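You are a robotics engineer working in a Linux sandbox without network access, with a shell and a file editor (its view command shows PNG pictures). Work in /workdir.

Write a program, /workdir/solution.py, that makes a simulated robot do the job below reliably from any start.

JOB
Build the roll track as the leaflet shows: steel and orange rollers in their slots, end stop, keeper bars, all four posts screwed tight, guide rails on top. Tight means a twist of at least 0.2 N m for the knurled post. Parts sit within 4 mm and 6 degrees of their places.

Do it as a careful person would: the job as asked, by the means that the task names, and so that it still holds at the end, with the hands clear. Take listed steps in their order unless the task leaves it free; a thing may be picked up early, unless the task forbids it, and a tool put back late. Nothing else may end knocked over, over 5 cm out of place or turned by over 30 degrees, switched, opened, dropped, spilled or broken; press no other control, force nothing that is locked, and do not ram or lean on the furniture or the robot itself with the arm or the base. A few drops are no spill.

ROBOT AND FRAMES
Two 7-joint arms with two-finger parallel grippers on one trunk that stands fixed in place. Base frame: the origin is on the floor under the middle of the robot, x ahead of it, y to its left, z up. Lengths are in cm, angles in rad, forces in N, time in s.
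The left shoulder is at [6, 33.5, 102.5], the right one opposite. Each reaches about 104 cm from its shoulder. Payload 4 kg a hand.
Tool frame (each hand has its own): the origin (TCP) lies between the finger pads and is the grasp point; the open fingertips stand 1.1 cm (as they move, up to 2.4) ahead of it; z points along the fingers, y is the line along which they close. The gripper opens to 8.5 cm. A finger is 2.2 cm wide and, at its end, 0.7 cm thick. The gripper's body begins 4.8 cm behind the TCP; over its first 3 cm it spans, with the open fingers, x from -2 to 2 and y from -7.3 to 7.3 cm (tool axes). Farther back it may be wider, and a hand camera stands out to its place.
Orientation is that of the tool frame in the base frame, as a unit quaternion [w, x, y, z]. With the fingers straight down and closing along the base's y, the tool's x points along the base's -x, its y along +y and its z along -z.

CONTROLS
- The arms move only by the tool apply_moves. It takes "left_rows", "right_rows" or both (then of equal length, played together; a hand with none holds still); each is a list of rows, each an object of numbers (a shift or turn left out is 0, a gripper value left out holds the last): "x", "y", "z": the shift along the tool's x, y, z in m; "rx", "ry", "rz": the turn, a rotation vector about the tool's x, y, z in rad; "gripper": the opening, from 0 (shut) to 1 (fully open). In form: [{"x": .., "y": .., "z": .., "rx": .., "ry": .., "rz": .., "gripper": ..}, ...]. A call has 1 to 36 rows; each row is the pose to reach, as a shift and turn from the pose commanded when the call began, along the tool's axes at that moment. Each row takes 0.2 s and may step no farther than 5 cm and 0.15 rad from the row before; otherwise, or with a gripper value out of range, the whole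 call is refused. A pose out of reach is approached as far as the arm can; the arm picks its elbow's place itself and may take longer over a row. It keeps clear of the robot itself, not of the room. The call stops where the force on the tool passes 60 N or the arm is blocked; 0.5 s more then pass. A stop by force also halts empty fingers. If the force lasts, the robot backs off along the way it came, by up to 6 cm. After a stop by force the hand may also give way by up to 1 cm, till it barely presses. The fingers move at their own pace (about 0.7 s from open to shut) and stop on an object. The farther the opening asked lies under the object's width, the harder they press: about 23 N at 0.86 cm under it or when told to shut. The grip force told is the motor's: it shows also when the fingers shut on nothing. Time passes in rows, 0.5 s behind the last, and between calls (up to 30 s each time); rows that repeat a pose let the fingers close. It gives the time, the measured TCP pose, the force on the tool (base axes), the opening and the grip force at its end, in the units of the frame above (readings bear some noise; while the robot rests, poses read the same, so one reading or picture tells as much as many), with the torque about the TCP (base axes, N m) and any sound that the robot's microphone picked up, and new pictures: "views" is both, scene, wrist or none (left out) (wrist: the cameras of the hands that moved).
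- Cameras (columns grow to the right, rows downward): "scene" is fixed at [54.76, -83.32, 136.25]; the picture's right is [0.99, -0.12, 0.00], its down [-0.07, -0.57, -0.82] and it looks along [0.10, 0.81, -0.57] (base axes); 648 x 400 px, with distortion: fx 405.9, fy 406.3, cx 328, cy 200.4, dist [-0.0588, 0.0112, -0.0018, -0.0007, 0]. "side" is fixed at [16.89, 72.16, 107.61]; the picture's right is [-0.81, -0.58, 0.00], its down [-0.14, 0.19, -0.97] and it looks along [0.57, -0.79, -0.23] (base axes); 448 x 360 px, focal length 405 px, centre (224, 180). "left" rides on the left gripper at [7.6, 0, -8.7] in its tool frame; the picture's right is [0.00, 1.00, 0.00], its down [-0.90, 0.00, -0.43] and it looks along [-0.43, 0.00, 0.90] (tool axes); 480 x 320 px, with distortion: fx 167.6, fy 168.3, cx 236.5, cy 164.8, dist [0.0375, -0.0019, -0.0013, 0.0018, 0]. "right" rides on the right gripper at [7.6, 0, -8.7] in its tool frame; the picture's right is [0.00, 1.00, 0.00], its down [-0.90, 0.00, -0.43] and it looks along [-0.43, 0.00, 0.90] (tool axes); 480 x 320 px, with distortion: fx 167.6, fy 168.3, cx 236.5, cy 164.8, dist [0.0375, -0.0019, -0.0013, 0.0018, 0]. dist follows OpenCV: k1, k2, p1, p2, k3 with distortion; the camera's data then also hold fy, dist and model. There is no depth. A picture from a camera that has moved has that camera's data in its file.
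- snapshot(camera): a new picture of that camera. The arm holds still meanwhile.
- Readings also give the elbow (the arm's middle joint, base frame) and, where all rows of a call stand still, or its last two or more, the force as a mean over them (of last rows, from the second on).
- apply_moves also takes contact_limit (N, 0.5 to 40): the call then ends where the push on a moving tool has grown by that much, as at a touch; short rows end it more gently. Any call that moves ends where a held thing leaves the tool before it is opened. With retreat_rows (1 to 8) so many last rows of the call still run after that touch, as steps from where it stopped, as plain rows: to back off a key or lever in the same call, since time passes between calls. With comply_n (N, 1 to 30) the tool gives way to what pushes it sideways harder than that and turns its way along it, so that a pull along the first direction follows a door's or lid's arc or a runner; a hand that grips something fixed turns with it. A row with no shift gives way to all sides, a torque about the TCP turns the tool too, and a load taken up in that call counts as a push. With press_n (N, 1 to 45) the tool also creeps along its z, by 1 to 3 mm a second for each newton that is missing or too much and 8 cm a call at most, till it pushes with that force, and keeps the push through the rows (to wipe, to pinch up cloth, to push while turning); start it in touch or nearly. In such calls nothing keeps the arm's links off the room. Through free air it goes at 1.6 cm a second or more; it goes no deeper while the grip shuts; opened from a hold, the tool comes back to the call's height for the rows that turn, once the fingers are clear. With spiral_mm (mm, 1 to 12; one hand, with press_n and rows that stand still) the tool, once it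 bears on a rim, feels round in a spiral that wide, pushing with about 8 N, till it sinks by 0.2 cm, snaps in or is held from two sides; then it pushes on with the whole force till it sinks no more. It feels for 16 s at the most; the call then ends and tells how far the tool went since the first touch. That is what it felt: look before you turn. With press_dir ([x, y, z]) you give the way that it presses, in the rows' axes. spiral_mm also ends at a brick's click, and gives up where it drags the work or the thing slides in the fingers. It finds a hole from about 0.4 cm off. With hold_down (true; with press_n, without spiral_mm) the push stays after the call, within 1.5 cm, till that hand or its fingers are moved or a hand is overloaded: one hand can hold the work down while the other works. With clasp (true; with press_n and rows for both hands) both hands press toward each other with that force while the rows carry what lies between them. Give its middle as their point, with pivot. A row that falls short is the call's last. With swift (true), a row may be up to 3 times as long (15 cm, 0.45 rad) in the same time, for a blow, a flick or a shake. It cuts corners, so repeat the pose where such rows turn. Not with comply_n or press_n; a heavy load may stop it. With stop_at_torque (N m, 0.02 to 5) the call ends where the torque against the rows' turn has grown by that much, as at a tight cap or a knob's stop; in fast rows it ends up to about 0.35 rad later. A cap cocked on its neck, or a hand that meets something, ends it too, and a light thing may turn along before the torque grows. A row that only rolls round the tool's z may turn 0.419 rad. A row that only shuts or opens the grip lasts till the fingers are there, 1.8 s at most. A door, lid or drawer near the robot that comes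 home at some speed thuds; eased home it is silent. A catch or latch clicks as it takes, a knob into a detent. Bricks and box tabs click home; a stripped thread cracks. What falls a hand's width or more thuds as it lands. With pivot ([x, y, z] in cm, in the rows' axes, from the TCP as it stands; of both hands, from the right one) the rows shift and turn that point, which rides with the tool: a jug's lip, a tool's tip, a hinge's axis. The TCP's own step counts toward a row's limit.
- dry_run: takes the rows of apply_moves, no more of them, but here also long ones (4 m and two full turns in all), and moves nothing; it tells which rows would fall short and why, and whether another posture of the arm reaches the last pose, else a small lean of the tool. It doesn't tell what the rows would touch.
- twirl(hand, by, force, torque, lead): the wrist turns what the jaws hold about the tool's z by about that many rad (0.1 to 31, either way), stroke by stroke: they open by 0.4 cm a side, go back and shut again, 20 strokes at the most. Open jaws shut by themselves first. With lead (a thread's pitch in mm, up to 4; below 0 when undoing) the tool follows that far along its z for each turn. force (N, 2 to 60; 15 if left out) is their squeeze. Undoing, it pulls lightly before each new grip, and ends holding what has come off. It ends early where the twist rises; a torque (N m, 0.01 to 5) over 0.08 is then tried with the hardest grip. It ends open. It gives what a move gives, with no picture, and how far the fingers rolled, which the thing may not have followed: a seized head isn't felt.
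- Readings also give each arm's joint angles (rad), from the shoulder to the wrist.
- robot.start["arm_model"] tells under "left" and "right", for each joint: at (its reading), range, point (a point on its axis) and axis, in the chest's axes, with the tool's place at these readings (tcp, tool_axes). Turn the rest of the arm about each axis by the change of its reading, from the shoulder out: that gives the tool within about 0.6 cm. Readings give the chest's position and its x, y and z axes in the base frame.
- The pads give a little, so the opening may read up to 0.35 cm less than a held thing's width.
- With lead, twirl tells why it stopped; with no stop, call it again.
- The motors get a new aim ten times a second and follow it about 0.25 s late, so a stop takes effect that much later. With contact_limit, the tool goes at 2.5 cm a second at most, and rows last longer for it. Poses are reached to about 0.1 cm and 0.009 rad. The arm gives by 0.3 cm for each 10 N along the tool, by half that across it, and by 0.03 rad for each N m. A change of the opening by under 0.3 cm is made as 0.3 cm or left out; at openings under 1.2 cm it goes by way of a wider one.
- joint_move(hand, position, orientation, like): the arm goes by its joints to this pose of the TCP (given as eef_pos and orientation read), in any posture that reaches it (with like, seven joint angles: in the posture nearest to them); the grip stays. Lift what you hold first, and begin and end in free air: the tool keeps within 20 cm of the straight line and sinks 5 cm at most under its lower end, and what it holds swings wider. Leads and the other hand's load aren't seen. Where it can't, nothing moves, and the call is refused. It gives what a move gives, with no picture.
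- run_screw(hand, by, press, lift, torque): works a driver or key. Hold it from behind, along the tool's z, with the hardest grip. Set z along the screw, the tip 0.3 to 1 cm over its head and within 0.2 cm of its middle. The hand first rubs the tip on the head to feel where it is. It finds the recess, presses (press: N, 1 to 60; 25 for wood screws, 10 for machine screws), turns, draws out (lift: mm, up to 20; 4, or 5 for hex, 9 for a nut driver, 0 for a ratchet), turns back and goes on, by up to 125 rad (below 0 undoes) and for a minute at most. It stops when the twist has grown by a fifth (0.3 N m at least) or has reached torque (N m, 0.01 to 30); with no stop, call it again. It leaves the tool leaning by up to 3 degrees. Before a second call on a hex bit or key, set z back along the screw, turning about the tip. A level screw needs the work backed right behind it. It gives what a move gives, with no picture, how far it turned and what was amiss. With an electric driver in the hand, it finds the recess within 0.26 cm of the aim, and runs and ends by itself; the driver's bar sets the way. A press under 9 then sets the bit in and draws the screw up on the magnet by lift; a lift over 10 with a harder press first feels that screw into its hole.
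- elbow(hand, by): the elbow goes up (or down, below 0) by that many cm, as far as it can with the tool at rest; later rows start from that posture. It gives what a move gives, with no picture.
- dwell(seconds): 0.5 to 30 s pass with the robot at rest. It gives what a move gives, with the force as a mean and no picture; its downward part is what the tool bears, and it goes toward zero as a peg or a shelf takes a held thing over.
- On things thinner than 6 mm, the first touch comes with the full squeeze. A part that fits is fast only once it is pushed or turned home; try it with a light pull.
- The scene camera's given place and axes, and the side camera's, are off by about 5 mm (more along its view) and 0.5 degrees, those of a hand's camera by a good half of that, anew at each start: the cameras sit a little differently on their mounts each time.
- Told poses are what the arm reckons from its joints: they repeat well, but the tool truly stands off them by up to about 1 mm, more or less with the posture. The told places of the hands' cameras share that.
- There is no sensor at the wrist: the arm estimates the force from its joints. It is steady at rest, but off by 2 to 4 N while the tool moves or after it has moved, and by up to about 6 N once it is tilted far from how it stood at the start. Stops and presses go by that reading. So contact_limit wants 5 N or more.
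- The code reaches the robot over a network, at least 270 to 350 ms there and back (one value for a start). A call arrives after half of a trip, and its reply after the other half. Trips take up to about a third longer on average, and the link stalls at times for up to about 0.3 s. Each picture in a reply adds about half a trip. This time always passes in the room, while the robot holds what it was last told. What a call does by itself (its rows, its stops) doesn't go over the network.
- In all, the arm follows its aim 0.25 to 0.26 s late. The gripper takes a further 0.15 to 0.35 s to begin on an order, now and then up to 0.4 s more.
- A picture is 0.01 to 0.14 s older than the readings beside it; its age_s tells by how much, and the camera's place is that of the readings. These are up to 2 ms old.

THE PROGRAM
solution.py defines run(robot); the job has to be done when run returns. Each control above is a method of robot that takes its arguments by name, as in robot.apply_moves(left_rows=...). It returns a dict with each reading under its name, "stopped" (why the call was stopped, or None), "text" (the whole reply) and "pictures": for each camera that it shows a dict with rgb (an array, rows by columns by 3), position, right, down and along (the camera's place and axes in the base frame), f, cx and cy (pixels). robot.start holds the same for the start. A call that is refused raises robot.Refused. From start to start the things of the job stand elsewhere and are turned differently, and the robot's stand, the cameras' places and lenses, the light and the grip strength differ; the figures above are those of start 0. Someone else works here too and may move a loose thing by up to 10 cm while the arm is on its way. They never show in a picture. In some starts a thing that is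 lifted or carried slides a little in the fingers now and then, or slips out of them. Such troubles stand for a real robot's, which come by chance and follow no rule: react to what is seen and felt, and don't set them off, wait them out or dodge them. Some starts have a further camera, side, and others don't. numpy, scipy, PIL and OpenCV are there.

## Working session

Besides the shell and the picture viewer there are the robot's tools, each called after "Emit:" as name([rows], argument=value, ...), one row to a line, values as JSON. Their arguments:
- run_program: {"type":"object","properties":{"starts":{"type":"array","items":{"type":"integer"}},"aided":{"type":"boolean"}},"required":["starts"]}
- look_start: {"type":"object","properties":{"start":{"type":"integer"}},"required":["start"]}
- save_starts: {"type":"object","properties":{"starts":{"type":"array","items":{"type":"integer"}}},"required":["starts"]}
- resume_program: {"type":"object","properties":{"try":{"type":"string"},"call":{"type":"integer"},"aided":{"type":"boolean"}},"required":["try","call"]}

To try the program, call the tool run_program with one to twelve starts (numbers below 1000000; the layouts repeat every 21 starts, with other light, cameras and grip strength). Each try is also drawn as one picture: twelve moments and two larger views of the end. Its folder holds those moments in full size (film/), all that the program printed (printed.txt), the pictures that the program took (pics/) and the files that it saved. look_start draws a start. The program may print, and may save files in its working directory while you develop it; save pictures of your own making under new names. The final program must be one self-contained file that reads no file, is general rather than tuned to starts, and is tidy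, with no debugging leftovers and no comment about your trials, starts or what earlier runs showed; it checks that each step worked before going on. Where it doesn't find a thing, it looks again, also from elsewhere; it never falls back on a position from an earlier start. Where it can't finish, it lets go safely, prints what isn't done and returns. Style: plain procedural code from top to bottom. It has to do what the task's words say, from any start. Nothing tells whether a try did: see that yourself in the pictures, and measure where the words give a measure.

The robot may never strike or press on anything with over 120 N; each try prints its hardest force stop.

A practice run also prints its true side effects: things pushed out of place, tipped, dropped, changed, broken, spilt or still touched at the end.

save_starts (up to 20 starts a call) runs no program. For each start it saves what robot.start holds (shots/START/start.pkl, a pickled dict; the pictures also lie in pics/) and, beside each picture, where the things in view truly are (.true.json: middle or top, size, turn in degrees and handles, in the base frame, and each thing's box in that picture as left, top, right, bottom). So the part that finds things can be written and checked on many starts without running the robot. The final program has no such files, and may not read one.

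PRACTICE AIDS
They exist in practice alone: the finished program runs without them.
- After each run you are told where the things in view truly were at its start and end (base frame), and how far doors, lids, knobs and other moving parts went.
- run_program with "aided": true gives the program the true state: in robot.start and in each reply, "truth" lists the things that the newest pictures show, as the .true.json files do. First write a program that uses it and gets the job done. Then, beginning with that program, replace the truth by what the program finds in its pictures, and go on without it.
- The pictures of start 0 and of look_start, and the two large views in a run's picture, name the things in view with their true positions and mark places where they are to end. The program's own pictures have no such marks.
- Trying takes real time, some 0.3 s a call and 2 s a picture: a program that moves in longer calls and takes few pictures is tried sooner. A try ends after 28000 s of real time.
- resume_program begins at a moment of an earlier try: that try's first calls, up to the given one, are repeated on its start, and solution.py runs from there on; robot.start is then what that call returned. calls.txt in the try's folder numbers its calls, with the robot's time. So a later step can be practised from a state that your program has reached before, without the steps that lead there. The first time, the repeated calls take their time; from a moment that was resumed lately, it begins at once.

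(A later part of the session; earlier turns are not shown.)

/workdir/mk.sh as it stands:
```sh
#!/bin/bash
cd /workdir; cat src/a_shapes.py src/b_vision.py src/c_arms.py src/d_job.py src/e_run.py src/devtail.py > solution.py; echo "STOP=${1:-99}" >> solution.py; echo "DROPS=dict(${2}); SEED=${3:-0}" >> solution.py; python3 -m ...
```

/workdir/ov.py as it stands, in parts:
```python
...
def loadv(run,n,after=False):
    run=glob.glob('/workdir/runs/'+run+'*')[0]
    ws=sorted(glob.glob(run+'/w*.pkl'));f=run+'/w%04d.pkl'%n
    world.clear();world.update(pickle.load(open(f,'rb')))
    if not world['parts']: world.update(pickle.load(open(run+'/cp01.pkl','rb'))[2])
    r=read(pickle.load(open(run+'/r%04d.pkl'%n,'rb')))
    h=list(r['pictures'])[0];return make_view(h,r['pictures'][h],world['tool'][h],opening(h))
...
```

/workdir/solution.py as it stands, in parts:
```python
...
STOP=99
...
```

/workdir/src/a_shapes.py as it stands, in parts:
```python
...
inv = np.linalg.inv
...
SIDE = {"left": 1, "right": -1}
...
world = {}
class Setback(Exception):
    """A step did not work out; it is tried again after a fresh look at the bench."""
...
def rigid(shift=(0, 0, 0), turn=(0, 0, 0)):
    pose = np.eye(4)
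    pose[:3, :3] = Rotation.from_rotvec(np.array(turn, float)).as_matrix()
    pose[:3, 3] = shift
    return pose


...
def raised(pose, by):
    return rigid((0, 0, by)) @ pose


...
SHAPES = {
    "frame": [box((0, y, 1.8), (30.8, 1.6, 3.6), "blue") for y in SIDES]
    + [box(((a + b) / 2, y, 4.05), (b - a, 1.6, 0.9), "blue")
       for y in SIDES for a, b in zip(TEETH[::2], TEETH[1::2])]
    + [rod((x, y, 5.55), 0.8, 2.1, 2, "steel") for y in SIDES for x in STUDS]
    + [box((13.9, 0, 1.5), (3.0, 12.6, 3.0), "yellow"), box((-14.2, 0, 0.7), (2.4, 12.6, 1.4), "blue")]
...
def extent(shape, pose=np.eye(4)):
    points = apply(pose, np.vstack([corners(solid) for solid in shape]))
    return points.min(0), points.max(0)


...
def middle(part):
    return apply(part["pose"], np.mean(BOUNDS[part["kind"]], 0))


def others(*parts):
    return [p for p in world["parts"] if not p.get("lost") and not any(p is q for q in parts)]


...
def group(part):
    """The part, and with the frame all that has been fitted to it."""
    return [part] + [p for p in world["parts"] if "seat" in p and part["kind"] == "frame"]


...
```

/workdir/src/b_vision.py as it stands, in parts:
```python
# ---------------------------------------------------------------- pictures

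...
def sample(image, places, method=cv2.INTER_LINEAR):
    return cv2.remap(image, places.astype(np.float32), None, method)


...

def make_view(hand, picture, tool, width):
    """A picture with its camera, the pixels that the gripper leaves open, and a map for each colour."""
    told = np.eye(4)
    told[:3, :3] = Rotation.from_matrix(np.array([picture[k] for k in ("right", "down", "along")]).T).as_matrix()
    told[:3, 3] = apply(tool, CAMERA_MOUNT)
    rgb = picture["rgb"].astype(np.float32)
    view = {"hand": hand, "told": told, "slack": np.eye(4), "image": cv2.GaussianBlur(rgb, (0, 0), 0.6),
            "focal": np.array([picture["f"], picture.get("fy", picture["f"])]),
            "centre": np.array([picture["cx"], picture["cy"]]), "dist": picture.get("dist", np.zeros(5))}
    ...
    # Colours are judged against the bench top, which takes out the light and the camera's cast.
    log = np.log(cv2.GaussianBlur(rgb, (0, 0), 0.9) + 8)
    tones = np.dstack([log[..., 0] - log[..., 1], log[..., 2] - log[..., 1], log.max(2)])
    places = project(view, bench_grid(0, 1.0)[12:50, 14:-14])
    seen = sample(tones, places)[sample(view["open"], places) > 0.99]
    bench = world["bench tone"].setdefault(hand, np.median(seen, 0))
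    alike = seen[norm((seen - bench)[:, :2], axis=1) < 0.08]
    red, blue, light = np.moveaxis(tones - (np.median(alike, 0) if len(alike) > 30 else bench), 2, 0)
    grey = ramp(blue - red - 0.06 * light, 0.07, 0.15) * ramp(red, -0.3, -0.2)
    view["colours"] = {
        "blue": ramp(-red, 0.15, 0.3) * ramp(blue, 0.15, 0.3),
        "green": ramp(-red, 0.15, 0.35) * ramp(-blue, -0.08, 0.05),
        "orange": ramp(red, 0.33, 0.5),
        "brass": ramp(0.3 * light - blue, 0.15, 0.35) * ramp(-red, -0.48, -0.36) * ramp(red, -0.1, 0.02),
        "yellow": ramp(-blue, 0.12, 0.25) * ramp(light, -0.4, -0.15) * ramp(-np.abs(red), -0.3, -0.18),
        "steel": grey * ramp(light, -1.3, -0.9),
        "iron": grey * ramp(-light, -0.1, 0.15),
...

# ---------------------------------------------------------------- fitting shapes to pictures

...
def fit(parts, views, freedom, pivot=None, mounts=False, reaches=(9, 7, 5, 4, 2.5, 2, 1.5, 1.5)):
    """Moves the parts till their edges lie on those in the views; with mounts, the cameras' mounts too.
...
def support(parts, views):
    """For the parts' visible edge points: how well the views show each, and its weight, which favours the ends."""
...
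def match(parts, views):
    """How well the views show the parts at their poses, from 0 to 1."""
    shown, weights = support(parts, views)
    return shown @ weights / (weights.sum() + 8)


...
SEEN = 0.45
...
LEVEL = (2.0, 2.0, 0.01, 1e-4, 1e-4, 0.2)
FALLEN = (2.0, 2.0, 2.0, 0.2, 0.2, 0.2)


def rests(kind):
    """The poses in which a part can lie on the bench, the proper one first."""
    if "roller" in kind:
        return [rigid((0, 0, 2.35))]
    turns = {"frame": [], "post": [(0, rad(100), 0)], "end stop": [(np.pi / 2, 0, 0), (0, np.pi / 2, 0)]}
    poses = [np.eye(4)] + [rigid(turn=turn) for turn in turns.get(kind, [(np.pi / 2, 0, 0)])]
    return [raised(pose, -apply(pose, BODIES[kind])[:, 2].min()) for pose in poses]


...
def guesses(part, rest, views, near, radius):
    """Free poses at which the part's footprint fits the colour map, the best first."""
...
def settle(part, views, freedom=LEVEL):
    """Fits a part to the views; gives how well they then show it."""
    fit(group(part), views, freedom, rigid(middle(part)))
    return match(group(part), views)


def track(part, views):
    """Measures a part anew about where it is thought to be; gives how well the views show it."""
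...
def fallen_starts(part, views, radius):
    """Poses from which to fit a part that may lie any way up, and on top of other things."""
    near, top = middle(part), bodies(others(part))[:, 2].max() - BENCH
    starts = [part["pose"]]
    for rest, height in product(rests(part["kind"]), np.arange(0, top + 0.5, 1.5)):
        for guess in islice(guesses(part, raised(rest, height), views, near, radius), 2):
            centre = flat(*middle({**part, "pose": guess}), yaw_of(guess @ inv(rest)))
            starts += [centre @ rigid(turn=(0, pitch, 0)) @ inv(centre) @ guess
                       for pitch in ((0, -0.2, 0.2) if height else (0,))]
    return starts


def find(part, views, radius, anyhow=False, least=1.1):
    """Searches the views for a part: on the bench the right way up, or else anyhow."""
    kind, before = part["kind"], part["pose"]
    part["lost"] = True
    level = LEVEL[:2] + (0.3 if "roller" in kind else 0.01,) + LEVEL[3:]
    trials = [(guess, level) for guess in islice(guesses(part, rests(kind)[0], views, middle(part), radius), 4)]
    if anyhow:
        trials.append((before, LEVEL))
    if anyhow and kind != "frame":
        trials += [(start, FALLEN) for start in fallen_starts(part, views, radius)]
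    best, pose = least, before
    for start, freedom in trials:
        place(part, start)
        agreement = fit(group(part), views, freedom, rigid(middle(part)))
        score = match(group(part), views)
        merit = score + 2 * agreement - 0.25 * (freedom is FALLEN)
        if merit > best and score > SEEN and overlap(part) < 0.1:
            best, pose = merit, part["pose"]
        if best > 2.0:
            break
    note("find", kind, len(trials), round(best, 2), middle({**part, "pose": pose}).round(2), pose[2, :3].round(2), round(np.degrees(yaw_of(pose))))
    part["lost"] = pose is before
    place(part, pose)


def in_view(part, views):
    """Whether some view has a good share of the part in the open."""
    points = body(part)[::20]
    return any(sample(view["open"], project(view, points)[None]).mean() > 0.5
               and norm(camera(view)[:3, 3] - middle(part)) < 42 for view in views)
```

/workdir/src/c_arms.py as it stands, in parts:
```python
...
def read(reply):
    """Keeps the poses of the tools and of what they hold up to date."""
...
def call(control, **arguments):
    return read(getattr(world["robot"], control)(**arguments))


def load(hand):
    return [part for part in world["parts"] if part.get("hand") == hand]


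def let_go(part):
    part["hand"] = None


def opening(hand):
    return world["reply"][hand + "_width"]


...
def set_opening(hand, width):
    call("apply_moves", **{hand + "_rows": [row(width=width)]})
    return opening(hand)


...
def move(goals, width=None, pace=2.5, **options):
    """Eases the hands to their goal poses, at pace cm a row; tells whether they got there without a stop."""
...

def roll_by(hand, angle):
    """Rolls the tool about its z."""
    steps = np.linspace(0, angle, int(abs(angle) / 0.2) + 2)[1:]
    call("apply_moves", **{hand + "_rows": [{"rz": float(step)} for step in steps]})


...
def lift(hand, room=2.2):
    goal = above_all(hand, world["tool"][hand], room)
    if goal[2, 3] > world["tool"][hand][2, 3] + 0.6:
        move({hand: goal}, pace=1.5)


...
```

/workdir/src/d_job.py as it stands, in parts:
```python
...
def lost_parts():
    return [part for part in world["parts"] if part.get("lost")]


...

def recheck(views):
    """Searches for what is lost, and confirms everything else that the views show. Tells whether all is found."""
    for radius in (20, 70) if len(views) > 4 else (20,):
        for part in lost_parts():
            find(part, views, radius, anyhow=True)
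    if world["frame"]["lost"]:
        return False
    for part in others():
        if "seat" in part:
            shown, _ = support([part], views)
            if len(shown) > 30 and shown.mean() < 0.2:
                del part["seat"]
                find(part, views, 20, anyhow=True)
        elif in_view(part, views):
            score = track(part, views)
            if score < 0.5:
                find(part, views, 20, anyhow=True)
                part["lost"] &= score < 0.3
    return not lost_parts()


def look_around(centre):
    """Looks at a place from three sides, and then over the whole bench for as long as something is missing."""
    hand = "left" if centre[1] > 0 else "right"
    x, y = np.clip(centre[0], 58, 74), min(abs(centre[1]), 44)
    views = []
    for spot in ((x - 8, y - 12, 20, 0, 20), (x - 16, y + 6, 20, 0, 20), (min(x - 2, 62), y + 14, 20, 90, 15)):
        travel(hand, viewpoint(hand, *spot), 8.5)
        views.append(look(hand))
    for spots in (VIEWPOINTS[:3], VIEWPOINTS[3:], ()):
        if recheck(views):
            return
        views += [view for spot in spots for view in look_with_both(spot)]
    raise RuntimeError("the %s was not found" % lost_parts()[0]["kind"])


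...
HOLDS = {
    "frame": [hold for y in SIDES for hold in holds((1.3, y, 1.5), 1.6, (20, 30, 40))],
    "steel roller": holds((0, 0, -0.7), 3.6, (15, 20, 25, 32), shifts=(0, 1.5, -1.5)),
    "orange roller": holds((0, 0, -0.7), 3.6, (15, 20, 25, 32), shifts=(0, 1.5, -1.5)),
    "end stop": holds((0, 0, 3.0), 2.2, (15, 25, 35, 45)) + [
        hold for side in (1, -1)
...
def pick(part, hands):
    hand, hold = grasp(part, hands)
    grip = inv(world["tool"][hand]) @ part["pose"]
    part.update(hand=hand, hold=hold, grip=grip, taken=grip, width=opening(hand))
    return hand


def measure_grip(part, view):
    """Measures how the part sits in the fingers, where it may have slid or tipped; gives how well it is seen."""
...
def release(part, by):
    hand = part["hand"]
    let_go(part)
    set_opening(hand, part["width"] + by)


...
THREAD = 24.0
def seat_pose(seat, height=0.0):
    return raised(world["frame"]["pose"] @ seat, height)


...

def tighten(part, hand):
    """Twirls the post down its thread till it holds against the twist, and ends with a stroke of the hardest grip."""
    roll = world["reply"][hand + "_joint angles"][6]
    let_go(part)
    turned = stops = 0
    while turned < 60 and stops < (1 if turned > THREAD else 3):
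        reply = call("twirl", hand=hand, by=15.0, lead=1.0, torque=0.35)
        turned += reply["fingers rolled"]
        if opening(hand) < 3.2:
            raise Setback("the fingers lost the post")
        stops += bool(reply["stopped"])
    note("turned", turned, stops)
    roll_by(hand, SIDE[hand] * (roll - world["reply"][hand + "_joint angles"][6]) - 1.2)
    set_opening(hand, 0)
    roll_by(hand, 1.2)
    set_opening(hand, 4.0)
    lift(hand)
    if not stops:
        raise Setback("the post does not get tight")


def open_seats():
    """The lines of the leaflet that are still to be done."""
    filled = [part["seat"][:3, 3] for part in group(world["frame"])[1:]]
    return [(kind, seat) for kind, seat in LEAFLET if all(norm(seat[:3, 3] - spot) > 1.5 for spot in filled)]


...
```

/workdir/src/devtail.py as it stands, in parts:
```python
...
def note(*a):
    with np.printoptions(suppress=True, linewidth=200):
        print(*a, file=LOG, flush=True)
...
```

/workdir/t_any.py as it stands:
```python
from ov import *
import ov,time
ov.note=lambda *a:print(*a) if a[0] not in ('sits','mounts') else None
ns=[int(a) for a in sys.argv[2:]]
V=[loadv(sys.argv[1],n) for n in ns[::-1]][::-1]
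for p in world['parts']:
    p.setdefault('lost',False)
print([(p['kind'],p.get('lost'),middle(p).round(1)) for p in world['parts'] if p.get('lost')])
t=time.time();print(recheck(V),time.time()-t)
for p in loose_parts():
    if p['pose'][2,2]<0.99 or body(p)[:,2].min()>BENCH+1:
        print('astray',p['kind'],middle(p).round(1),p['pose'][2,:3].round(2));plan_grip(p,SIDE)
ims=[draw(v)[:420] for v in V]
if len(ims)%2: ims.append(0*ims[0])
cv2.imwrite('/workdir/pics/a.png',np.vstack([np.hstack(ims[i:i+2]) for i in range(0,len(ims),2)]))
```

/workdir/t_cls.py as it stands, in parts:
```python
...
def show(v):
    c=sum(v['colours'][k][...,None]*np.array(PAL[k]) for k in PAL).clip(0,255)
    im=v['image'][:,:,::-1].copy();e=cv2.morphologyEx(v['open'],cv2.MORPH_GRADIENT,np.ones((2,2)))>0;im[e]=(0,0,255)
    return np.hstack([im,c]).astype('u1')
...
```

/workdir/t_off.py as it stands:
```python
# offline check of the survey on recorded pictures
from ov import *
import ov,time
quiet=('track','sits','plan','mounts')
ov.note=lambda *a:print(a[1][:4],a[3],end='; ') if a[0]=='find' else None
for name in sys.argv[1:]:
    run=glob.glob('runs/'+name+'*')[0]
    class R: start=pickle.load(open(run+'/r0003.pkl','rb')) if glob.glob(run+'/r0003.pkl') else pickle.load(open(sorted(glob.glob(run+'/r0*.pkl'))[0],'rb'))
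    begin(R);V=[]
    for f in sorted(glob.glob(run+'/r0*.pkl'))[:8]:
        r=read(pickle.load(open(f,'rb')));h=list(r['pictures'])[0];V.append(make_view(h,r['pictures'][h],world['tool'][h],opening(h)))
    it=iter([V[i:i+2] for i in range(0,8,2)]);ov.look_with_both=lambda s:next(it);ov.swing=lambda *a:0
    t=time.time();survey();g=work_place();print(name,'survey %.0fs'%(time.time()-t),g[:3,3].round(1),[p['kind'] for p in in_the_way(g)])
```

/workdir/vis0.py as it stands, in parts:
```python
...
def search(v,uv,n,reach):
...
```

View /workdir/runs/016_start9/film.png

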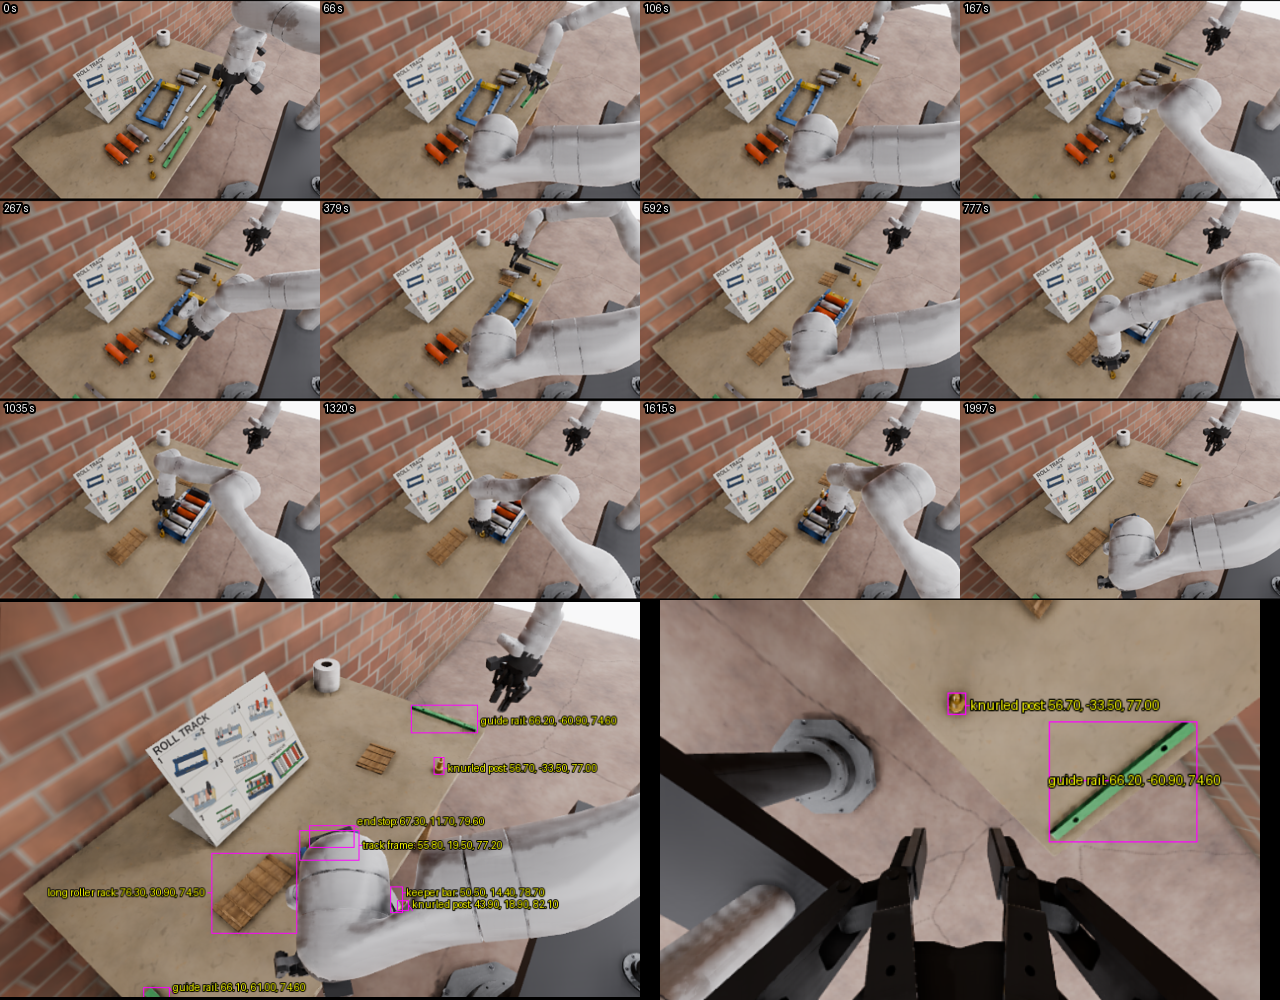

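```bash
cd /workdir && sed -n '640,712p' runs/016_start9/log.txt | cut -c1-330
```

```text
frame 0.63 [-0.    0.   -0.01] 0.0
track post 0.81 [-0.01 -0.04  0.  ] 1.3
sits post 0.04 [0.02 0.02]
== step 11 install_next ['post'] after call 385
plan post left -0.35 4.2 [65.49 16.97 77.05] -75 None
 #386 1306s apply_moves  r n17 [47.96, -42.16, 98.95] F[-0.6, -0.7, 0.4] w4.02 J-0.2,1.1 
 #387 1309s apply_moves  l n13 [65.49, 16.96, 89.99] F[2.2, -2.2, 0.9] w4.29 J-0.2,1.0 
 #388 1310s apply_moves {'views': 'wrist'} l n1 [65.46, 16.99, 90.04] F[2.0, -2.1, 1.2] w4.29 J-0.2,1.0 
track post 0.82 [ 0.06  0.06 -0.  ] -0.01
plan post left -0.35 4.2 [65.55 17.03 77.05] -75 None
 #389 1313s apply_moves  l n2 [65.54, 17.07, 90.1] F[1.2, -2.2, -0.6] w4.29 J-0.2,1.0 
 #390 1320s apply_moves {'contact_limit': 8} l n27 [65.62, 17.01, 77.12] F[2.0, -1.4, 2.7] w4.29 J-0.2,0.9 
 #391 1322s apply_moves  l n1 [65.61, 17.04, 77.15] F[1.2, -1.1, 3.3] w2.61 J-0.2,0.9 
 #392 1325s apply_moves  l n10 [65.65, 17.05, 90.8] F[1.0, -3.2, -1.7] w2.61 J-0.2,1.0 
 #393 1327s apply_moves  l n6 [54.96, 9.05, 90.87] F[-0.1, -1.7, -1.4] w2.61 J-0.3,1.0 
 #394 1328s apply_moves {'views': 'wrist'} l n1 [54.95, 9.06, 90.82] F[-0.2, -1.4, -1.5] w2.61 J-0.3,1.0 
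grip post 0.48 0.89 [-0.07 -0.11  0.01] loose 0.54 [ 0.03 -0.09 -0.21] -3.2
frame 0.79 [-0.01  0.06 -0.01] -0.03
 #395 1331s apply_moves  l n7 [54.91, 9.07, 84.42] F[2.2, -2.7, 1.1] w2.61 J-0.3,1.0 
 #396 1332s apply_moves {'views': 'wrist'} l n1 [54.92, 9.09, 84.49] F[2.2, -2.7, 1.1] w2.61 J-0.3,1.0 
grip post 0.48 0.89 [-0.08 -0.07  0.  ] loose 0.54 [ 0.   -0.05 -0.18] -2.6
frame 0.75 [-0.04 -0.01  0.03] -0.06
 #397 1335s apply_moves  l n2 [54.81, 8.95, 84.33] F[2.4, -2.4, 0.0] w2.61 J-0.3,1.0 
 #398 1336s apply_moves  l n2 [54.86, 9.03, 84.47] F[1.1, -1.1, -1.7] w2.61 J-0.3,1.0 
 #399 1338s apply_moves {'contact_limit': 6} l n7 [54.84, 9.05, 83.02] F[1.5, -2.1, 0.1] w2.61 J-0.3,1.0 stopped in row 7 (left hand): the force 
lowered 0.37
 #400 1402s twirl {'by': 15.0, 'lead': 1.0, 'torque': 0.35} l n0 [54.84, 9.08, 82.78] F[1.6, -1.8, -0.9] w3.94 J-0.9,2.8 
   TEXT fingers rolled: 14.835 | strokes: 6
 #401 1480s twirl {'by': 15.0, 'lead': 1.0, 'torque': 0.35} l n0 [54.83, 9.05, 82.69] F[1.9, -1.9, 0.5] w3.94 J-0.4,1.1 
   TEXT fingers rolled: 11.519 | strokes: 7
 #402 1555s twirl {'by': 15.0, 'lead': 1.0, 'torque': 0.35} l n0 [54.74, 9.13, 82.84] F[0.3, -1.8, -0.7] w3.94 J-0.9,2.8 
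   TEXT fingers rolled: 14.486 | strokes: 6
 #403 1615s twirl {'by': 15.0, 'lead': 1.0, 'torque': 0.35} l n0 [54.88, 9.06, 82.93] F[0.8, -0.2, 0.7] w4.02 J-0.5,1.6 
   TEXT fingers rolled: 4.8 | strokes: 6
 #404 1702s twirl {'by': 15.0, 'lead': 1.0, 'torque': 0.35} l n0 [54.87, 9.11, 83.06] F[1.5, -1.5, -0.1] w3.94 J-0.5,1.4 
   TEXT fingers rolled: 8.866 | strokes: 9
 #405 1734s twirl {'by': 15.0, 'lead': 1.0, 'torque': 0.35} l n0 [54.98, 8.96, 83.51] F[2.3, -0.8, -0.3] w1.48 J-0.1,0.2 the grip shut on nothing
   TEXT fingers rolled: 1.745 | strokes: 3 | stopped: the grip shut on nothing
SETBACK the fingers lost the post
 #406 1736s apply_moves  l n5 [54.72, 8.79, 89.33] F[4.5, -5.9, -22.6] w1.48 J-0.1,0.2 
 #407 1739s apply_moves  l n9 [49.79, -2.8, 95.5] F[2.1, -2.6, -0.2] w8.50 J0.2,-0.9 
 #408 1740s apply_moves {'views': 'wrist'} l n1 [49.8, -2.79, 95.53] F[2.2, -2.6, 0.1] w8.50 J0.2,-0.9 
 #409 1742s apply_moves  l n8 [41.62, 15.19, 95.05] F[0.9, -2.4, -0.6] w8.50 J0.2,-0.8 
 #410 1743s apply_moves {'views': 'wrist'} l n1 [41.63, 15.15, 95.02] F[1.1, -2.4, -0.6] w8.50 J0.2,-0.8 
 #411 1748s apply_moves  l n17 [56.03, 23.46, 95.02] F[-0.2, -0.7, -0.2] w8.50 J-0.5,1.4 
 #412 1749s apply_moves {'views': 'wrist'} l n1 [56.0, 23.45, 95.03] F[-0.3, -0.8, -0.1] w8.50 J-0.5,1.4 
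find post 106 1.76 [67.66 10.03 82.46] [0.02 0.   1.  ] 36
track frame 0.82 [-1.11  0.94 -0.01] 1.71
track post 0.89 [-0.  0. -0.] -0.22
plan post left -1.24 4.2 [67.66 10.03 82.51] -69 None
 #413 1780s apply_moves  l n8 [67.59, 9.95, 89.98] F[0.6, -2.2, -0.4] w4.25 J-0.2,0.8 
 #414 1781s apply_moves {'views': 'wrist'} l n1 [67.6, 9.98, 90.02] F[0.5, -2.3, -0.4] w4.25 J-0.2,0.8 
track post 0.82 [0.02 0.04 0.  ] 0.34
plan post left -1.24 4.2 [67.68 10.07 82.51] -69 None
 #415 1784s apply_moves  l n2 [67.75, 10.07, 90.07] F[-0.3, -1.8, -0.2] w4.25 J-0.2,0.7 
 #416 1788s apply_moves {'contact_limit': 8} l n16 [67.6, 10.06, 82.5] F[1.4, -1.4, -0.1] w4.25 J-0.2,0.7 
 #417 1790s apply_moves  l n1 [67.61, 10.07, 82.58] F[2.5, -0.9, -0.1] w2.57 J-0.2,0.7 
 #418 1796s apply_moves  l n6 [66.02, 11.05, 82.75] F[-0.3, -2.5, -3.5] w2.61 J-0.2,0.7 stopped in row 6 (left hand): the arm wa
   TEXT stops so far: 1 | stopped in row 6 (left hand): the arm was blocked; the commanded pose is now the measured one
 #419 1798s apply_moves  l n19 [63.04, 27.26, 85.81] F[1.1, -2.2, 0.5] w0.00 J-0.3,1.1 stopped in row 8 (left hand): the held t
   TEXT stops so far: 1 | stopped in row 8 (left hand): the held thing left the tool; the commanded pose is now the measured one
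SETBACK the post slipped out of the fingers
 #420 1800s apply_moves  l n3 [63.03, 27.23, 90.24] F[0.7, -0.6, -1.7] w0.00 J-0.3,1.1 
 #421 1804s apply_moves  l n15 [54.74, 15.29, 94.92] F[3.6, -1.2, -0.8] w8.50 J0.1,-0.5 
 #422 1805s apply_moves {'views': 'wrist'} l n1 [54.75, 15.29, 94.88] F[3.7, -1.2, -0.9] w8.50 J0.1,-0.5 
 #423 1808s apply_moves  l n8 [46.7, 33.26, 94.93] F[1.9, -1.9, -1.1] w8.50 J0.1,0.1 
 #424 1809s apply_moves {'views': 'wrist'} l n1 [46.74, 33.22, 94.93] F[1.8, -2.0, -1.1] w8.50 J0.1,0.1 
 #425 1813s apply_moves  l n17 [61.11, 41.48, 94.92] F[0.6, -2.8, -1.5] w8.50 J-0.3,1.8 
 #426 1814s apply_moves {'views': 'wrist'} l n1 [61.1, 41.51, 94.97] F[0.3, -3.0, -1.5] w8.50 J-0.3,1.8 
find post 106 1.69 [68.11  3.9  82.46] [ 0.   -0.02  1.  ] 36
along 0.1 0.22 [ 1.49 -6.3  -0.  ]
track frame 0.22 [ 1.89 -6.86  0.  ] 9.52
find frame 3 1.96 [59.52  8.61 77.31] [-0.  0.  1.] -75
```

```bash
cd /workdir && python3 - <<'EOF'
import re,glob
for run in sorted(glob.glob('runs/01[56]*')):
    L=open(run+'/log.txt').read().split('\n');out=''
    for i,l in enumerate(L):
        if l.startswith('lowered') and 'twirl' in L[i+1]+L[i+2]+L[i+3]: out+='\n  '+l+':'
        if ' twirl ' in l:
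            z=re.search(r'n0 \[.*?, .*?, (.*?)\]',l).group(1);t=L[i+1]
            out+=' [%s/%s z%s%s]'%(re.search(r'rolled: ([-\d.]+)',t).group(1)[:4],re.search(r'strokes: (\d+)',t).group(1),z,' STOP:'+t.split('stopped: ')[1][:18] if 'stopped' in t else '')
    print(run,out)
EOF
grep -h "TEXT fingers" runs/01[256]*/log.txt | sed 's/[0-9.]\+/N/g' | sort | uniq -c; grep -n "^turned" -A5 runs/015_start5/log.txt | head -14 | cut -c1-150
```

```text
runs/015_start30 
runs/015_start41 
  lowered 0.47: [14.1/6 z82.64] [11.3/6 z82.44 STOP:the twist at the w]
  lowered 0.44: [14.9/6 z82.65] [10.5/7 z82.58 STOP:the twist at the w]
  lowered 0.49: [14.8/6 z82.72] [10.1/6 z82.6 STOP:the twist at the w]
  lowered 0.4: [14.9/6 z82.79] [10.2/6 z82.6 STOP:the twist at the w]
runs/015_start5 
  lowered 0.46: [14.1/6 z82.64] [11.1/7 z82.52 STOP:the twist at the w]
  lowered 0.42: [14.9/6 z82.63] [10.6/6 z82.55 STOP:the twist at the w]
  lowered 0.48: [14.8/6 z82.69] [11.5/8 z82.48] [0.03/2 z82.48 STOP:the twist at the w]
  lowered 0.45: [14.9/6 z82.81] [11.2/7 z82.6] [2.74/4 z82.61 STOP:the twist at the w]
runs/016_start10 
runs/016_start40 
  lowered 0.46: [14.1/6 z82.74] [12.0/6 z82.55] [3.84/4 z82.62 STOP:it turns too hard,]
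  lowered 0.4: [14.9/6 z82.7] [11.2/7 z82.46 STOP:it turns too hard,]
  lowered 0.44: [14.8/6 z82.49] [11.4/6 z82.4] [13.7/5 z82.66] [6.40/7 z82.86 STOP:it turns too hard,] [14.9/6 z82.92] [11.5/7 z83.02 STOP:it turns too hard,]
runs/016_start9 
  lowered 0.42: [13.9/5 z82.7] [12.3/7 z82.36] [3.05/4 z82.47 STOP:the twist at the w]
  lowered 0.44: [14.9/6 z82.62] [13.0/7 z82.46] [1.64/4 z82.45 STOP:the twist at the w]
  lowered 0.37: [14.8/6 z82.78] [11.5/7 z82.69] [14.4/6 z82.84] [4.8/6 z82.93] [8.86/9 z83.06] [1.74/3 z83.51 STOP:the grip shut on n]
    118    TEXT fingers rolled: N | strokes: N
     29    TEXT fingers rolled: N | strokes: N | stopped: it turns too hard, or the strokes slip, at about N N m
      8    TEXT fingers rolled: N | strokes: N | stopped: the grip shut on nothing
     36    TEXT fingers rolled: N | strokes: N | stopped: the twist at the wrist rose to the torque asked for
474:turned 25.307000000000002 1
475- #284 789s apply_moves  l n3 [69.11, 8.82, 82.49] F[0.4, 0.4, 2.9] w3.92 J0.0,0.0 
476- #285 791s apply_moves  l n1 [69.13, 8.87, 82.48] F[0.9, -0.2, 2.5] w2.56 J0.0,0.0 
477- #286 793s apply_moves  l n6 [69.19, 8.92, 82.5] F[0.7, 1.1, 2.0] w2.59 J-0.2,1.1 
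478- #287 794s apply_moves  l n1 [69.16, 8.87, 82.52] F[1.0, 0.6, 0.9] w4.00 J-0.2,1.2 
479- #288 796s apply_moves  l n6 [69.19, 8.81, 90.47] F[1.2, -0.1, 1.3] w4.00 J-0.2,1.2 
--
511:turned 25.673000000000002 1
512- #306 960s apply_moves  r n20 [68.94, -7.37, 82.58] F[0.5, 1.9, 1.7] w4.00 J-0.4,2.2 
513- #307 961s apply_moves  r n1 [68.92, -7.36, 82.6] F[-0.5, -0.8, 1.2] w2.59 J-0.4,2.2 
514- #308 963s apply_moves  r n6 [68.93, -7.3, 82.6] F[0.3, 1.3, 0.4] w2.56 J-0.2,1.1 
515- #309 964s apply_moves  r n1 [68.93, -7.3, 82.6] F[-0.3, 1.9, -0.1] w4.00 J-0.2,1.1 
516- #310 966s apply_moves  r n6 [68.85, -7.32, 90.53] F[0.6, 0.6, 0.9] w4.00 J-0.2,1.1 
--
```

```bash
cd /workdir && grep -h "turns too hard" runs/0*/log.txt | grep -o "about [0-9.]* N m" | sort | uniq -c | tr '\n' ';'; echo; grep -h " twirl " runs/0*/log.txt | grep -o "{.*}" | sort | uniq -c; grep -n "views" runs/016_start10/log.txt | sed -n '/^19[0-9]/,+5p' | cut -c1-60; grep -A3 "^track steel\|^track end" runs/016_start40/log.txt | grep -B1 "^ #.*w[23]\.[25]" | grep "^ #" | cut -c1-110 | head -8
```

```text
      2 about 0.16 N m;      4 about 0.17 N m;      4 about 0.18 N m;      2 about 0.19 N m;      8 about 0.20 N m;      2 about 0.21 N m;      2 about 0.24 N m;      4 about 0.25 N m;      3 about 0.26 N m;      3 about 0.27 N m;      3 about 0.28 N m;      8 about 0.29 N m;      2 about 0.30 N m;      4 about 0.31 N m;      8 about 0.32 N m;      3 about 0.33 N m;      1 about 0.34 N m;
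     26 {'by': 15, 'lead': 1.0, 'torque': 0.35}
    144 {'by': 15.0, 'lead': 1.0, 'torque': 0.35}
     47 {'by': 2.0, 'lead': 0.0, 'torque': 0.35}
      3 {'by': 6.3, 'lead': 1.25, 'torque': 0.35}
192: #120 324s apply_moves {'views': 'wrist'} r n1 [63.08, 1
194: #122 328s apply_moves {'views': 'wrist'} r n1 [55.01, -
196: #124 334s apply_moves {'views': 'wrist'} r n1 [62.04, -
204: #126 347s apply_moves {'views': 'wrist'} l n1 [66.0, 22
205: #127 349s apply_moves {'views': 'wrist'} r n1 [65.98, -
207: #129 353s apply_moves {'views': 'wrist'} l n1 [66.04, 2
 #94 262s apply_moves  l n6 [75.27, 21.19, 86.12] F[1.1, -1.2, 0.6] w3.56 J0.1,0.1 
 #95 264s apply_moves  l n7 [61.62, 10.99, 86.06] F[0.7, -0.7, -2.0] w3.56 J0.3,-0.3 
 #96 265s apply_moves {'views': 'wrist'} l n1 [61.65, 11.0, 86.04] F[0.7, -0.7, -2.0] w3.56 J0.3,-0.3 
 #116 310s apply_moves  r n6 [77.76, -23.83, 86.06] F[2.1, -2.1, -1.3] w3.56 J-0.0,-0.0 
 #117 311s apply_moves  r n4 [73.67, -16.44, 86.09] F[0.9, -1.9, 0.7] w3.56 J-0.0,-0.2 
 #132 357s apply_moves  r n6 [75.56, -17.98, 86.19] F[0.2, -2.2, -2.1] w3.56 J-0.0,0.1 
 #133 360s apply_moves  r n11 [62.94, 5.6, 86.0] F[1.1, -1.6, 0.2] w3.56 J0.2,-0.6 
 #134 361s apply_moves {'views': 'wrist'} r n1 [62.95, 5.55, 85.95] F[1.7, -1.6, 0.0] w3.56 J0.2,-0.7 
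```

```bash
cd /workdir && python3 - <<'EOF'
import re,glob,pickle
for run in sorted(glob.glob('runs/01[012456]*')):
    g=[]
    for f in sorted(glob.glob(run+'/r0*.pkl'))[8:16]:
        r=pickle.load(open(f,'rb'));g+=[max(r['left_grasp_force'],r['right_grasp_force'])]
    t=open(run+'/log.txt').read()
    print(run[5:],max(g,default=0),re.findall(r'about ([\d.]+) N m',t),len(re.findall('rose to the torque',t)))
EOF
```

```text
010_start0 22.7 [] 0
011_start1 30.2 ['0.33', '0.33', '0.33'] 3
011_start15 37.8 [] 0
011_start17 24.2 [] 0
011_start2 25.8 ['0.29', '0.29', '0.29', '0.29', '0.29', '0.29'] 0
012_start4 23.2 ['0.31', '0.31', '0.30', '0.30', '0.31', '0.31', '0.27', '0.27', '0.17', '0.17', '0.24', '0.24', '0.28', '0.28', '0.32', '0.32', '0.29', '0.29', '0.32', '0.32', '0.20', '0.20', '0.32', '0.32', '0.25', '0.25', '0.16', '0.16'] 0
012_start5 39.8 [] 22
012_start6 27.2 ['0.32', '0.32', '0.26', '0.26', '0.17', '0.17', '0.18', '0.18', '0.20', '0.20', '0.18', '0.18', '0.25', '0.25', '0.20', '0.20', '0.20', '0.20', '0.19', '0.19', '0.21', '0.21'] 14
012_start7 44.0 [] 16
014_start21 42.1 [] 0
014_start30 22.4 [] 0
014_start31 38.9 [] 0
014_start33 20.1 [] 0
014_start34 40.0 [] 0
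014_start37 25.1 [] 0
014_start40 22.5 [] 0
014_start41 39.3 [] 0
014_start51 43.1 [] 0
014_start54 25.8 [] 0
014_start58 37.8 [] 0
014_start61 36.0 [] 0
015_start30 21.9 [] 0
015_start41 39.4 [] 4
015_start5 40.3 [] 4
016_start10 45.3 [] 0
016_start40 22.2 ['0.26', '0.28', '0.34', '0.27'] 0
016_start9 34.4 [] 2
```

```bash
cd /workdir && grep -h -i "sound" runs/0*/log.txt | sed 's/[0-9.]\+/N/g' | cut -c1-150 | sort | uniq -c; python3 - <<'EOF'
s=open('/workdir/src/d_job.py').read()
old=s[s.index('def recheck(views):'):s.index('def look_around(')]
new='''def recheck(views):
    """Searches for what is lost, and confirms everything else that the views show. Tells whether all is found."""
    frame = world["frame"]
    if frame["lost"] or (in_view(frame, views) and track(frame, views) < SEEN):
        find(frame, views, 20, anyhow=True)
    if frame["lost"]:
        return False
    for radius in (20, 70) if len(views) > 4 else (20,):
        for part in lost_parts():
            find(part, views, radius, anyhow=True)
    for part in others(frame):
        if "seat" in part:
            shown, _ = support([part], views)
            if len(shown) > 30 and shown.mean() < 0.2:
                del part["seat"]
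                find(part, views, 20, anyhow=True)
        elif in_view(part, views):
            score = track(part, views)
            if score < 0.5:
                find(part, views, 20, anyhow=True)
                part["lost"] &= score < 0.3
    return not lost_parts()


'''
s=s.replace(old,new)
old=s[s.index('def tighten('):s.index('def open_seats(')]
new='''def tighten(part, seat, hand):
    """Twirls the post down its thread till the twist rises, and ends with a stroke of the hardest grip."""
    roll = world["reply"][hand + "_joint angles"][6]
    knurl = (seat_pose(seat) @ HOLDS["post"][0]["tool"])[2, 3]
    let_go(part)
    turned = rises = 0
    while turned < 2.5 * THREAD and rises < (1 if turned > THREAD else 3):
        reply = call("twirl", hand=hand, by=15.0, lead=1.0, force=30, torque=0.35)
        turned += reply["fingers rolled"]
        rises += bool(reply["stopped"]) or reply["fingers rolled"] < 13.4
        set_opening(hand, 4.0)
        move({hand: raised(world["tool"][hand], knurl - world["tool"][hand][2, 3])}, pace=0.25, contact_limit=8)
    note("turned", turned, rises)
    roll_by(hand, SIDE[hand] * (roll - world["reply"][hand + "_joint angles"][6]) - 1.4)
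    held = set_opening(hand, 0) > 2.2
    roll_by(hand, 1.4, stop_at_torque=0.45)
    set_opening(hand, 4.0)
    lift(hand)
    if not (held and rises):
        raise Setback("the post does not get tight")


'''
s=s.replace(old,new).replace("tighten(part, hand)","tighten(part, seat, hand)")
s=s.replace('''taken=grip, width=opening(hand))
''','''taken=grip, width=opening(hand))
    if not move({hand: raised(world["tool"][hand], 1.0)}, pace=0.4, contact_limit=15):
        release(part, 1.0)
        raise Setback("the %s does not come free" % part["kind"])
''')
open('/workdir/src/d_job.py','w').write(s)
s=open('/workdir/src/c_arms.py').read()
s=s.replace('def roll_by(hand, angle):','def roll_by(hand, angle, **options):').replace('''for step in steps]})''','''for step in steps]}, **options)''')
open('/workdir/src/c_arms.py','w').write(s)
s=open('/workdir/src/b_vision.py').read()
s=s.replace('''            starts += [centre @ rigid(turn=(0, pitch, 0)) @ inv(centre) @ guess
                       for pitch in ((0, -0.2, 0.2) if height else (0,))]''','''            starts += [centre @ rigid(turn=(0, pitch, 0)) @ inv(centre) @ guess for pitch in {0, -slant, slant}]''')
s=s.replace('''        for guess in islice(guesses(part, raised(rest, height), views, near, radius), 2):
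''','''        slant = min(height / (0.4 * np.ptp(extent(SHAPES[part["kind"]], rest), axis=0)[0]), 0.5)
        for guess in islice(guesses(part, raised(rest, height), views, near, radius), 2):
''')
open('/workdir/src/b_vision.py','w').write(s)
EOF
python3 t_any.py 016_start9 408 410 412 | grep -v "^track\|^along"; python3 t_any.py 014_start30 62 64 | grep -v "^track\|^along"; python3 t_any.py 016_start10 120 122 124 | grep -v "^track\|^along"
```

```text
[('post', True, array([54.8,  9.1, 82.9]))]
find post 84 1.78 [53.5   9.8  82.42] [ 0.01 -0.    1.  ] -1
True 24.874173402786255
astray post [53.5  9.8 82.4] [ 0.01 -0.    1.  ]
plan post left -1.37 4.2 [53.5   9.8  82.47] -74 None
[('keeper bar', True, array([64.4, 38.2, 83. ]))]
find keeper bar 58 2.06 [63.69 32.47 76.53] [-0.18  0.08  0.98] 129
find steel roller 32 1.1 [75.63 23.96 76.31] [0. 0. 1.] 176
True 10.571152687072754
astray keeper bar [63.7 32.5 76.5] [-0.18  0.08  0.98]
plan keeper bar left -1.45 3.2 [62.09 34.76 78.37] -50 None
[('steel roller', True, array([ 71.4, -10.5,  84.7]))]
find steel roller 32 1.25 [ 73.64 -10.2   78.49] [ 0.46 -0.05  0.89] 178
True 12.015560626983643
astray steel roller [ 73.7 -10.2  78.5] [ 0.46 -0.05  0.89]
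plan steel roller right -1.0 5.2 [ 73.2  -10.24  80.11] -3 None
```

View /workdir/pics/a.png

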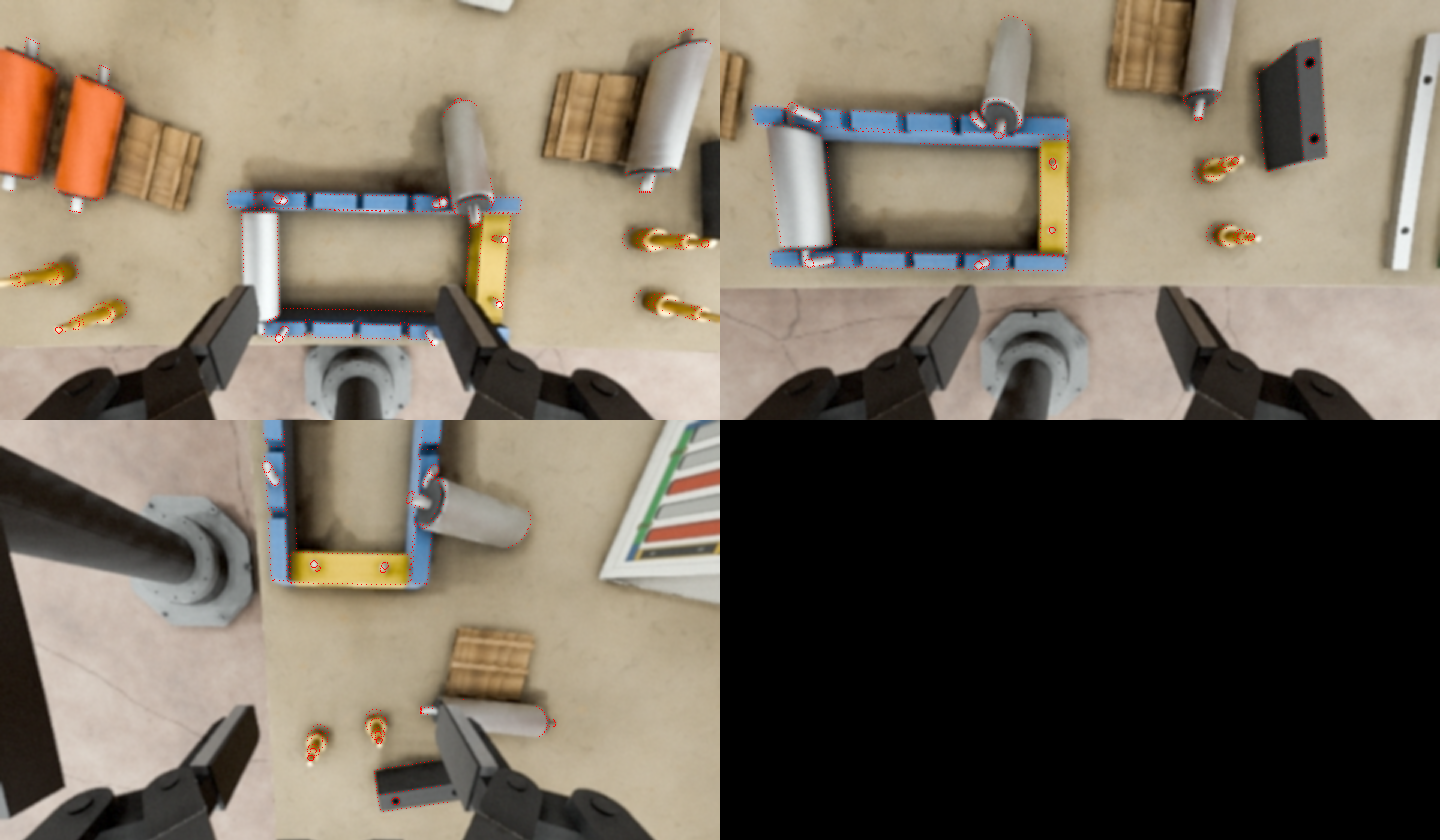

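```bash
cd /workdir && cat > t_thr.py <<'EOF'
from ov import *
import ov,re
ov.note=lambda *a:None
src=open('src/b_vision.py').read();mv=src[src.index('def make_view'):src.index('# ---------------------------------------------------------------- fitting')]
for lo,hi in ((0.07,0.15),(0.04,0.12),(0.02,0.10)):
    exec(mv.replace('0.07, 0.15)','%s, %s)'%(lo,hi)),ov.__dict__);M={}
    for run in sorted(glob.glob('runs/01[246]*')):
        world.clear();world.update(pickle.load(open(run+'/cp01.pkl','rb'))[2]);V=[]
        for f in sorted(glob.glob(run+'/r0*.pkl'))[:8]:
            r=read(pickle.load(open(f,'rb')));h=list(r['pictures'])[0];V.append(ov.make_view(h,r['pictures'][h],world['tool'][h],opening(h)))
        for p in world['parts']:
            if p['kind'] in('steel roller','end stop','keeper bar'): M.setdefault(p['kind'],[]).append(match([p],V))
        M.setdefault('benchfalse',[]).append(np.mean([v['colours']['steel'][(sample(cv2.erode(v['colours']['bench'],np.ones((3,3))),np.dstack(np.mgrid[:320,:480][::-1]))>.5)].mean() for v in V]))
    V=[loadv('016_start10',n) for n in (124,122,120)];p=lost_parts()[0];find(p,V,20,anyhow=True)
    print(lo,{k:np.percentile(v,[0,20,50,100]).round(2) for k,v in M.items()},'slanted',middle(p).round(1),[round(match([p],[v]),2) for v in V])
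EOF
time python3 t_thr.py
```

```text
0.07 {'steel roller': array([0.54, 0.65, 0.72, 0.87]), 'end stop': array([0.77, 0.9 , 0.94, 0.96]), 'keeper bar': array([0.78, 0.93, 0.96, 0.99]), 'benchfalse': array([0., 0., 0., 0.])} slanted [ 73.7 -10.2  78.5] [np.float64(0.72), np.float64(0.77), np.float64(0.58)]
0.04 {'steel roller': array([0.57, 0.68, 0.77, 0.9 ]), 'end stop': array([0.81, 0.91, 0.95, 0.96]), 'keeper bar': array([0.71, 0.89, 0.95, 0.99]), 'benchfalse': array([0.  , 0.  , 0.01, 0.01])} slanted [ 73.7 -10.2  78.5] [np.float64(0.73), np.float64(0.77), np.float64(0.62)]
0.02 {'steel roller': array([0.58, 0.69, 0.77, 0.91]), 'end stop': array([0.84, 0.92, 0.94, 0.96]), 'keeper bar': array([0.68, 0.85, 0.93, 0.99]), 'benchfalse': array([0.02, 0.03, 0.05, 0.06])} slanted [ 73.7 -10.2  78.5] [np.float64(0.68), np.float64(0.75), np.float64(0.62)]
real	0m31.728s
user	0m30.826s
sys	0m0.825s
```

```bash
cd /workdir && python3 - <<'EOF'
s=open('/workdir/src/b_vision.py').read()
old=s[s.index('        agreement = fit(group(part), views, freedom, rigid(middle(part)))'):s.index('        merit = score + 2')]
new='''        if settle(part, views, freedom) < 0.35:
            continue
        agreement = fit(group(part), views, freedom, rigid(middle(part)), reaches=CLOSE)
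        score = match(group(part), views)
'''
s=s.replace(old,new)
s=s.replace('''FALLEN = (2.0, 2.0, 2.0, 0.2, 0.2, 0.2)
''','''FALLEN = (2.0, 2.0, 2.0, 0.2, 0.2, 0.2)
# How many pixels off an edge is looked for, stage by stage, when a fit is already close.
CLOSE = (3, 2.5, 2.5, 2, 1.5, 1.5)
''')
open('/workdir/src/b_vision.py','w').write(s)
EOF
for a in "016_start9 408 410 412" "014_start30 62 64" "016_start10 120 122 124" "015_start30 292 294 296" "015_start30 71 72 74 75"; do python3 t_any.py $a | grep "^find\|^True\|^False"; done;  python3 t_off.py 014_start40 014_start61| cut -c1-200
```

```text
find post 84 1.79 [53.49  9.81 82.43] [ 0.01 -0.    1.  ] -6
True 27.050011157989502
find keeper bar 58 2.07 [63.69 32.47 76.54] [-0.18  0.11  0.98] 129
find steel roller 32 1.1 [75.63 23.96 76.31] [0. 0. 1.] 176
True 10.455205202102661
find steel roller 32 1.38 [ 73.76 -10.2   78.4 ] [ 0.47 -0.05  0.88] 178
True 11.191368341445923
find post 68 1.79 [63.23 42.61 74.97] [-0.98  0.04 -0.22] -144
True 15.095925331115723
True 3.671879768371582
fram 1.06; keep 1.37; keep 1.28; guid 1.4; guid 1.4; stee 2.02; stee 2.03; stee 1.88; oran 2.22; oran 2.01; end  2.34; post 2.01; post 2.0; post 1.88; post 1.83; 014_start40 survey 20s [61.  -0.7 74. 
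fram 1.23; keep 1.66; keep 1.39; guid 1.69; guid 1.69; stee 2.07; stee 1.98; stee 1.97; oran 2.05; oran 1.92; end  2.4; post 2.11; post 2.0; post 1.8; post 1.73; 014_start61 survey 23s [61.  -0.6 74. 
```

```bash
cd /workdir && ./mk.sh 99 "roller=.35,stop=.7,bar=.5,post=.5,rail=.5" 2
```

```text
(no output)
```

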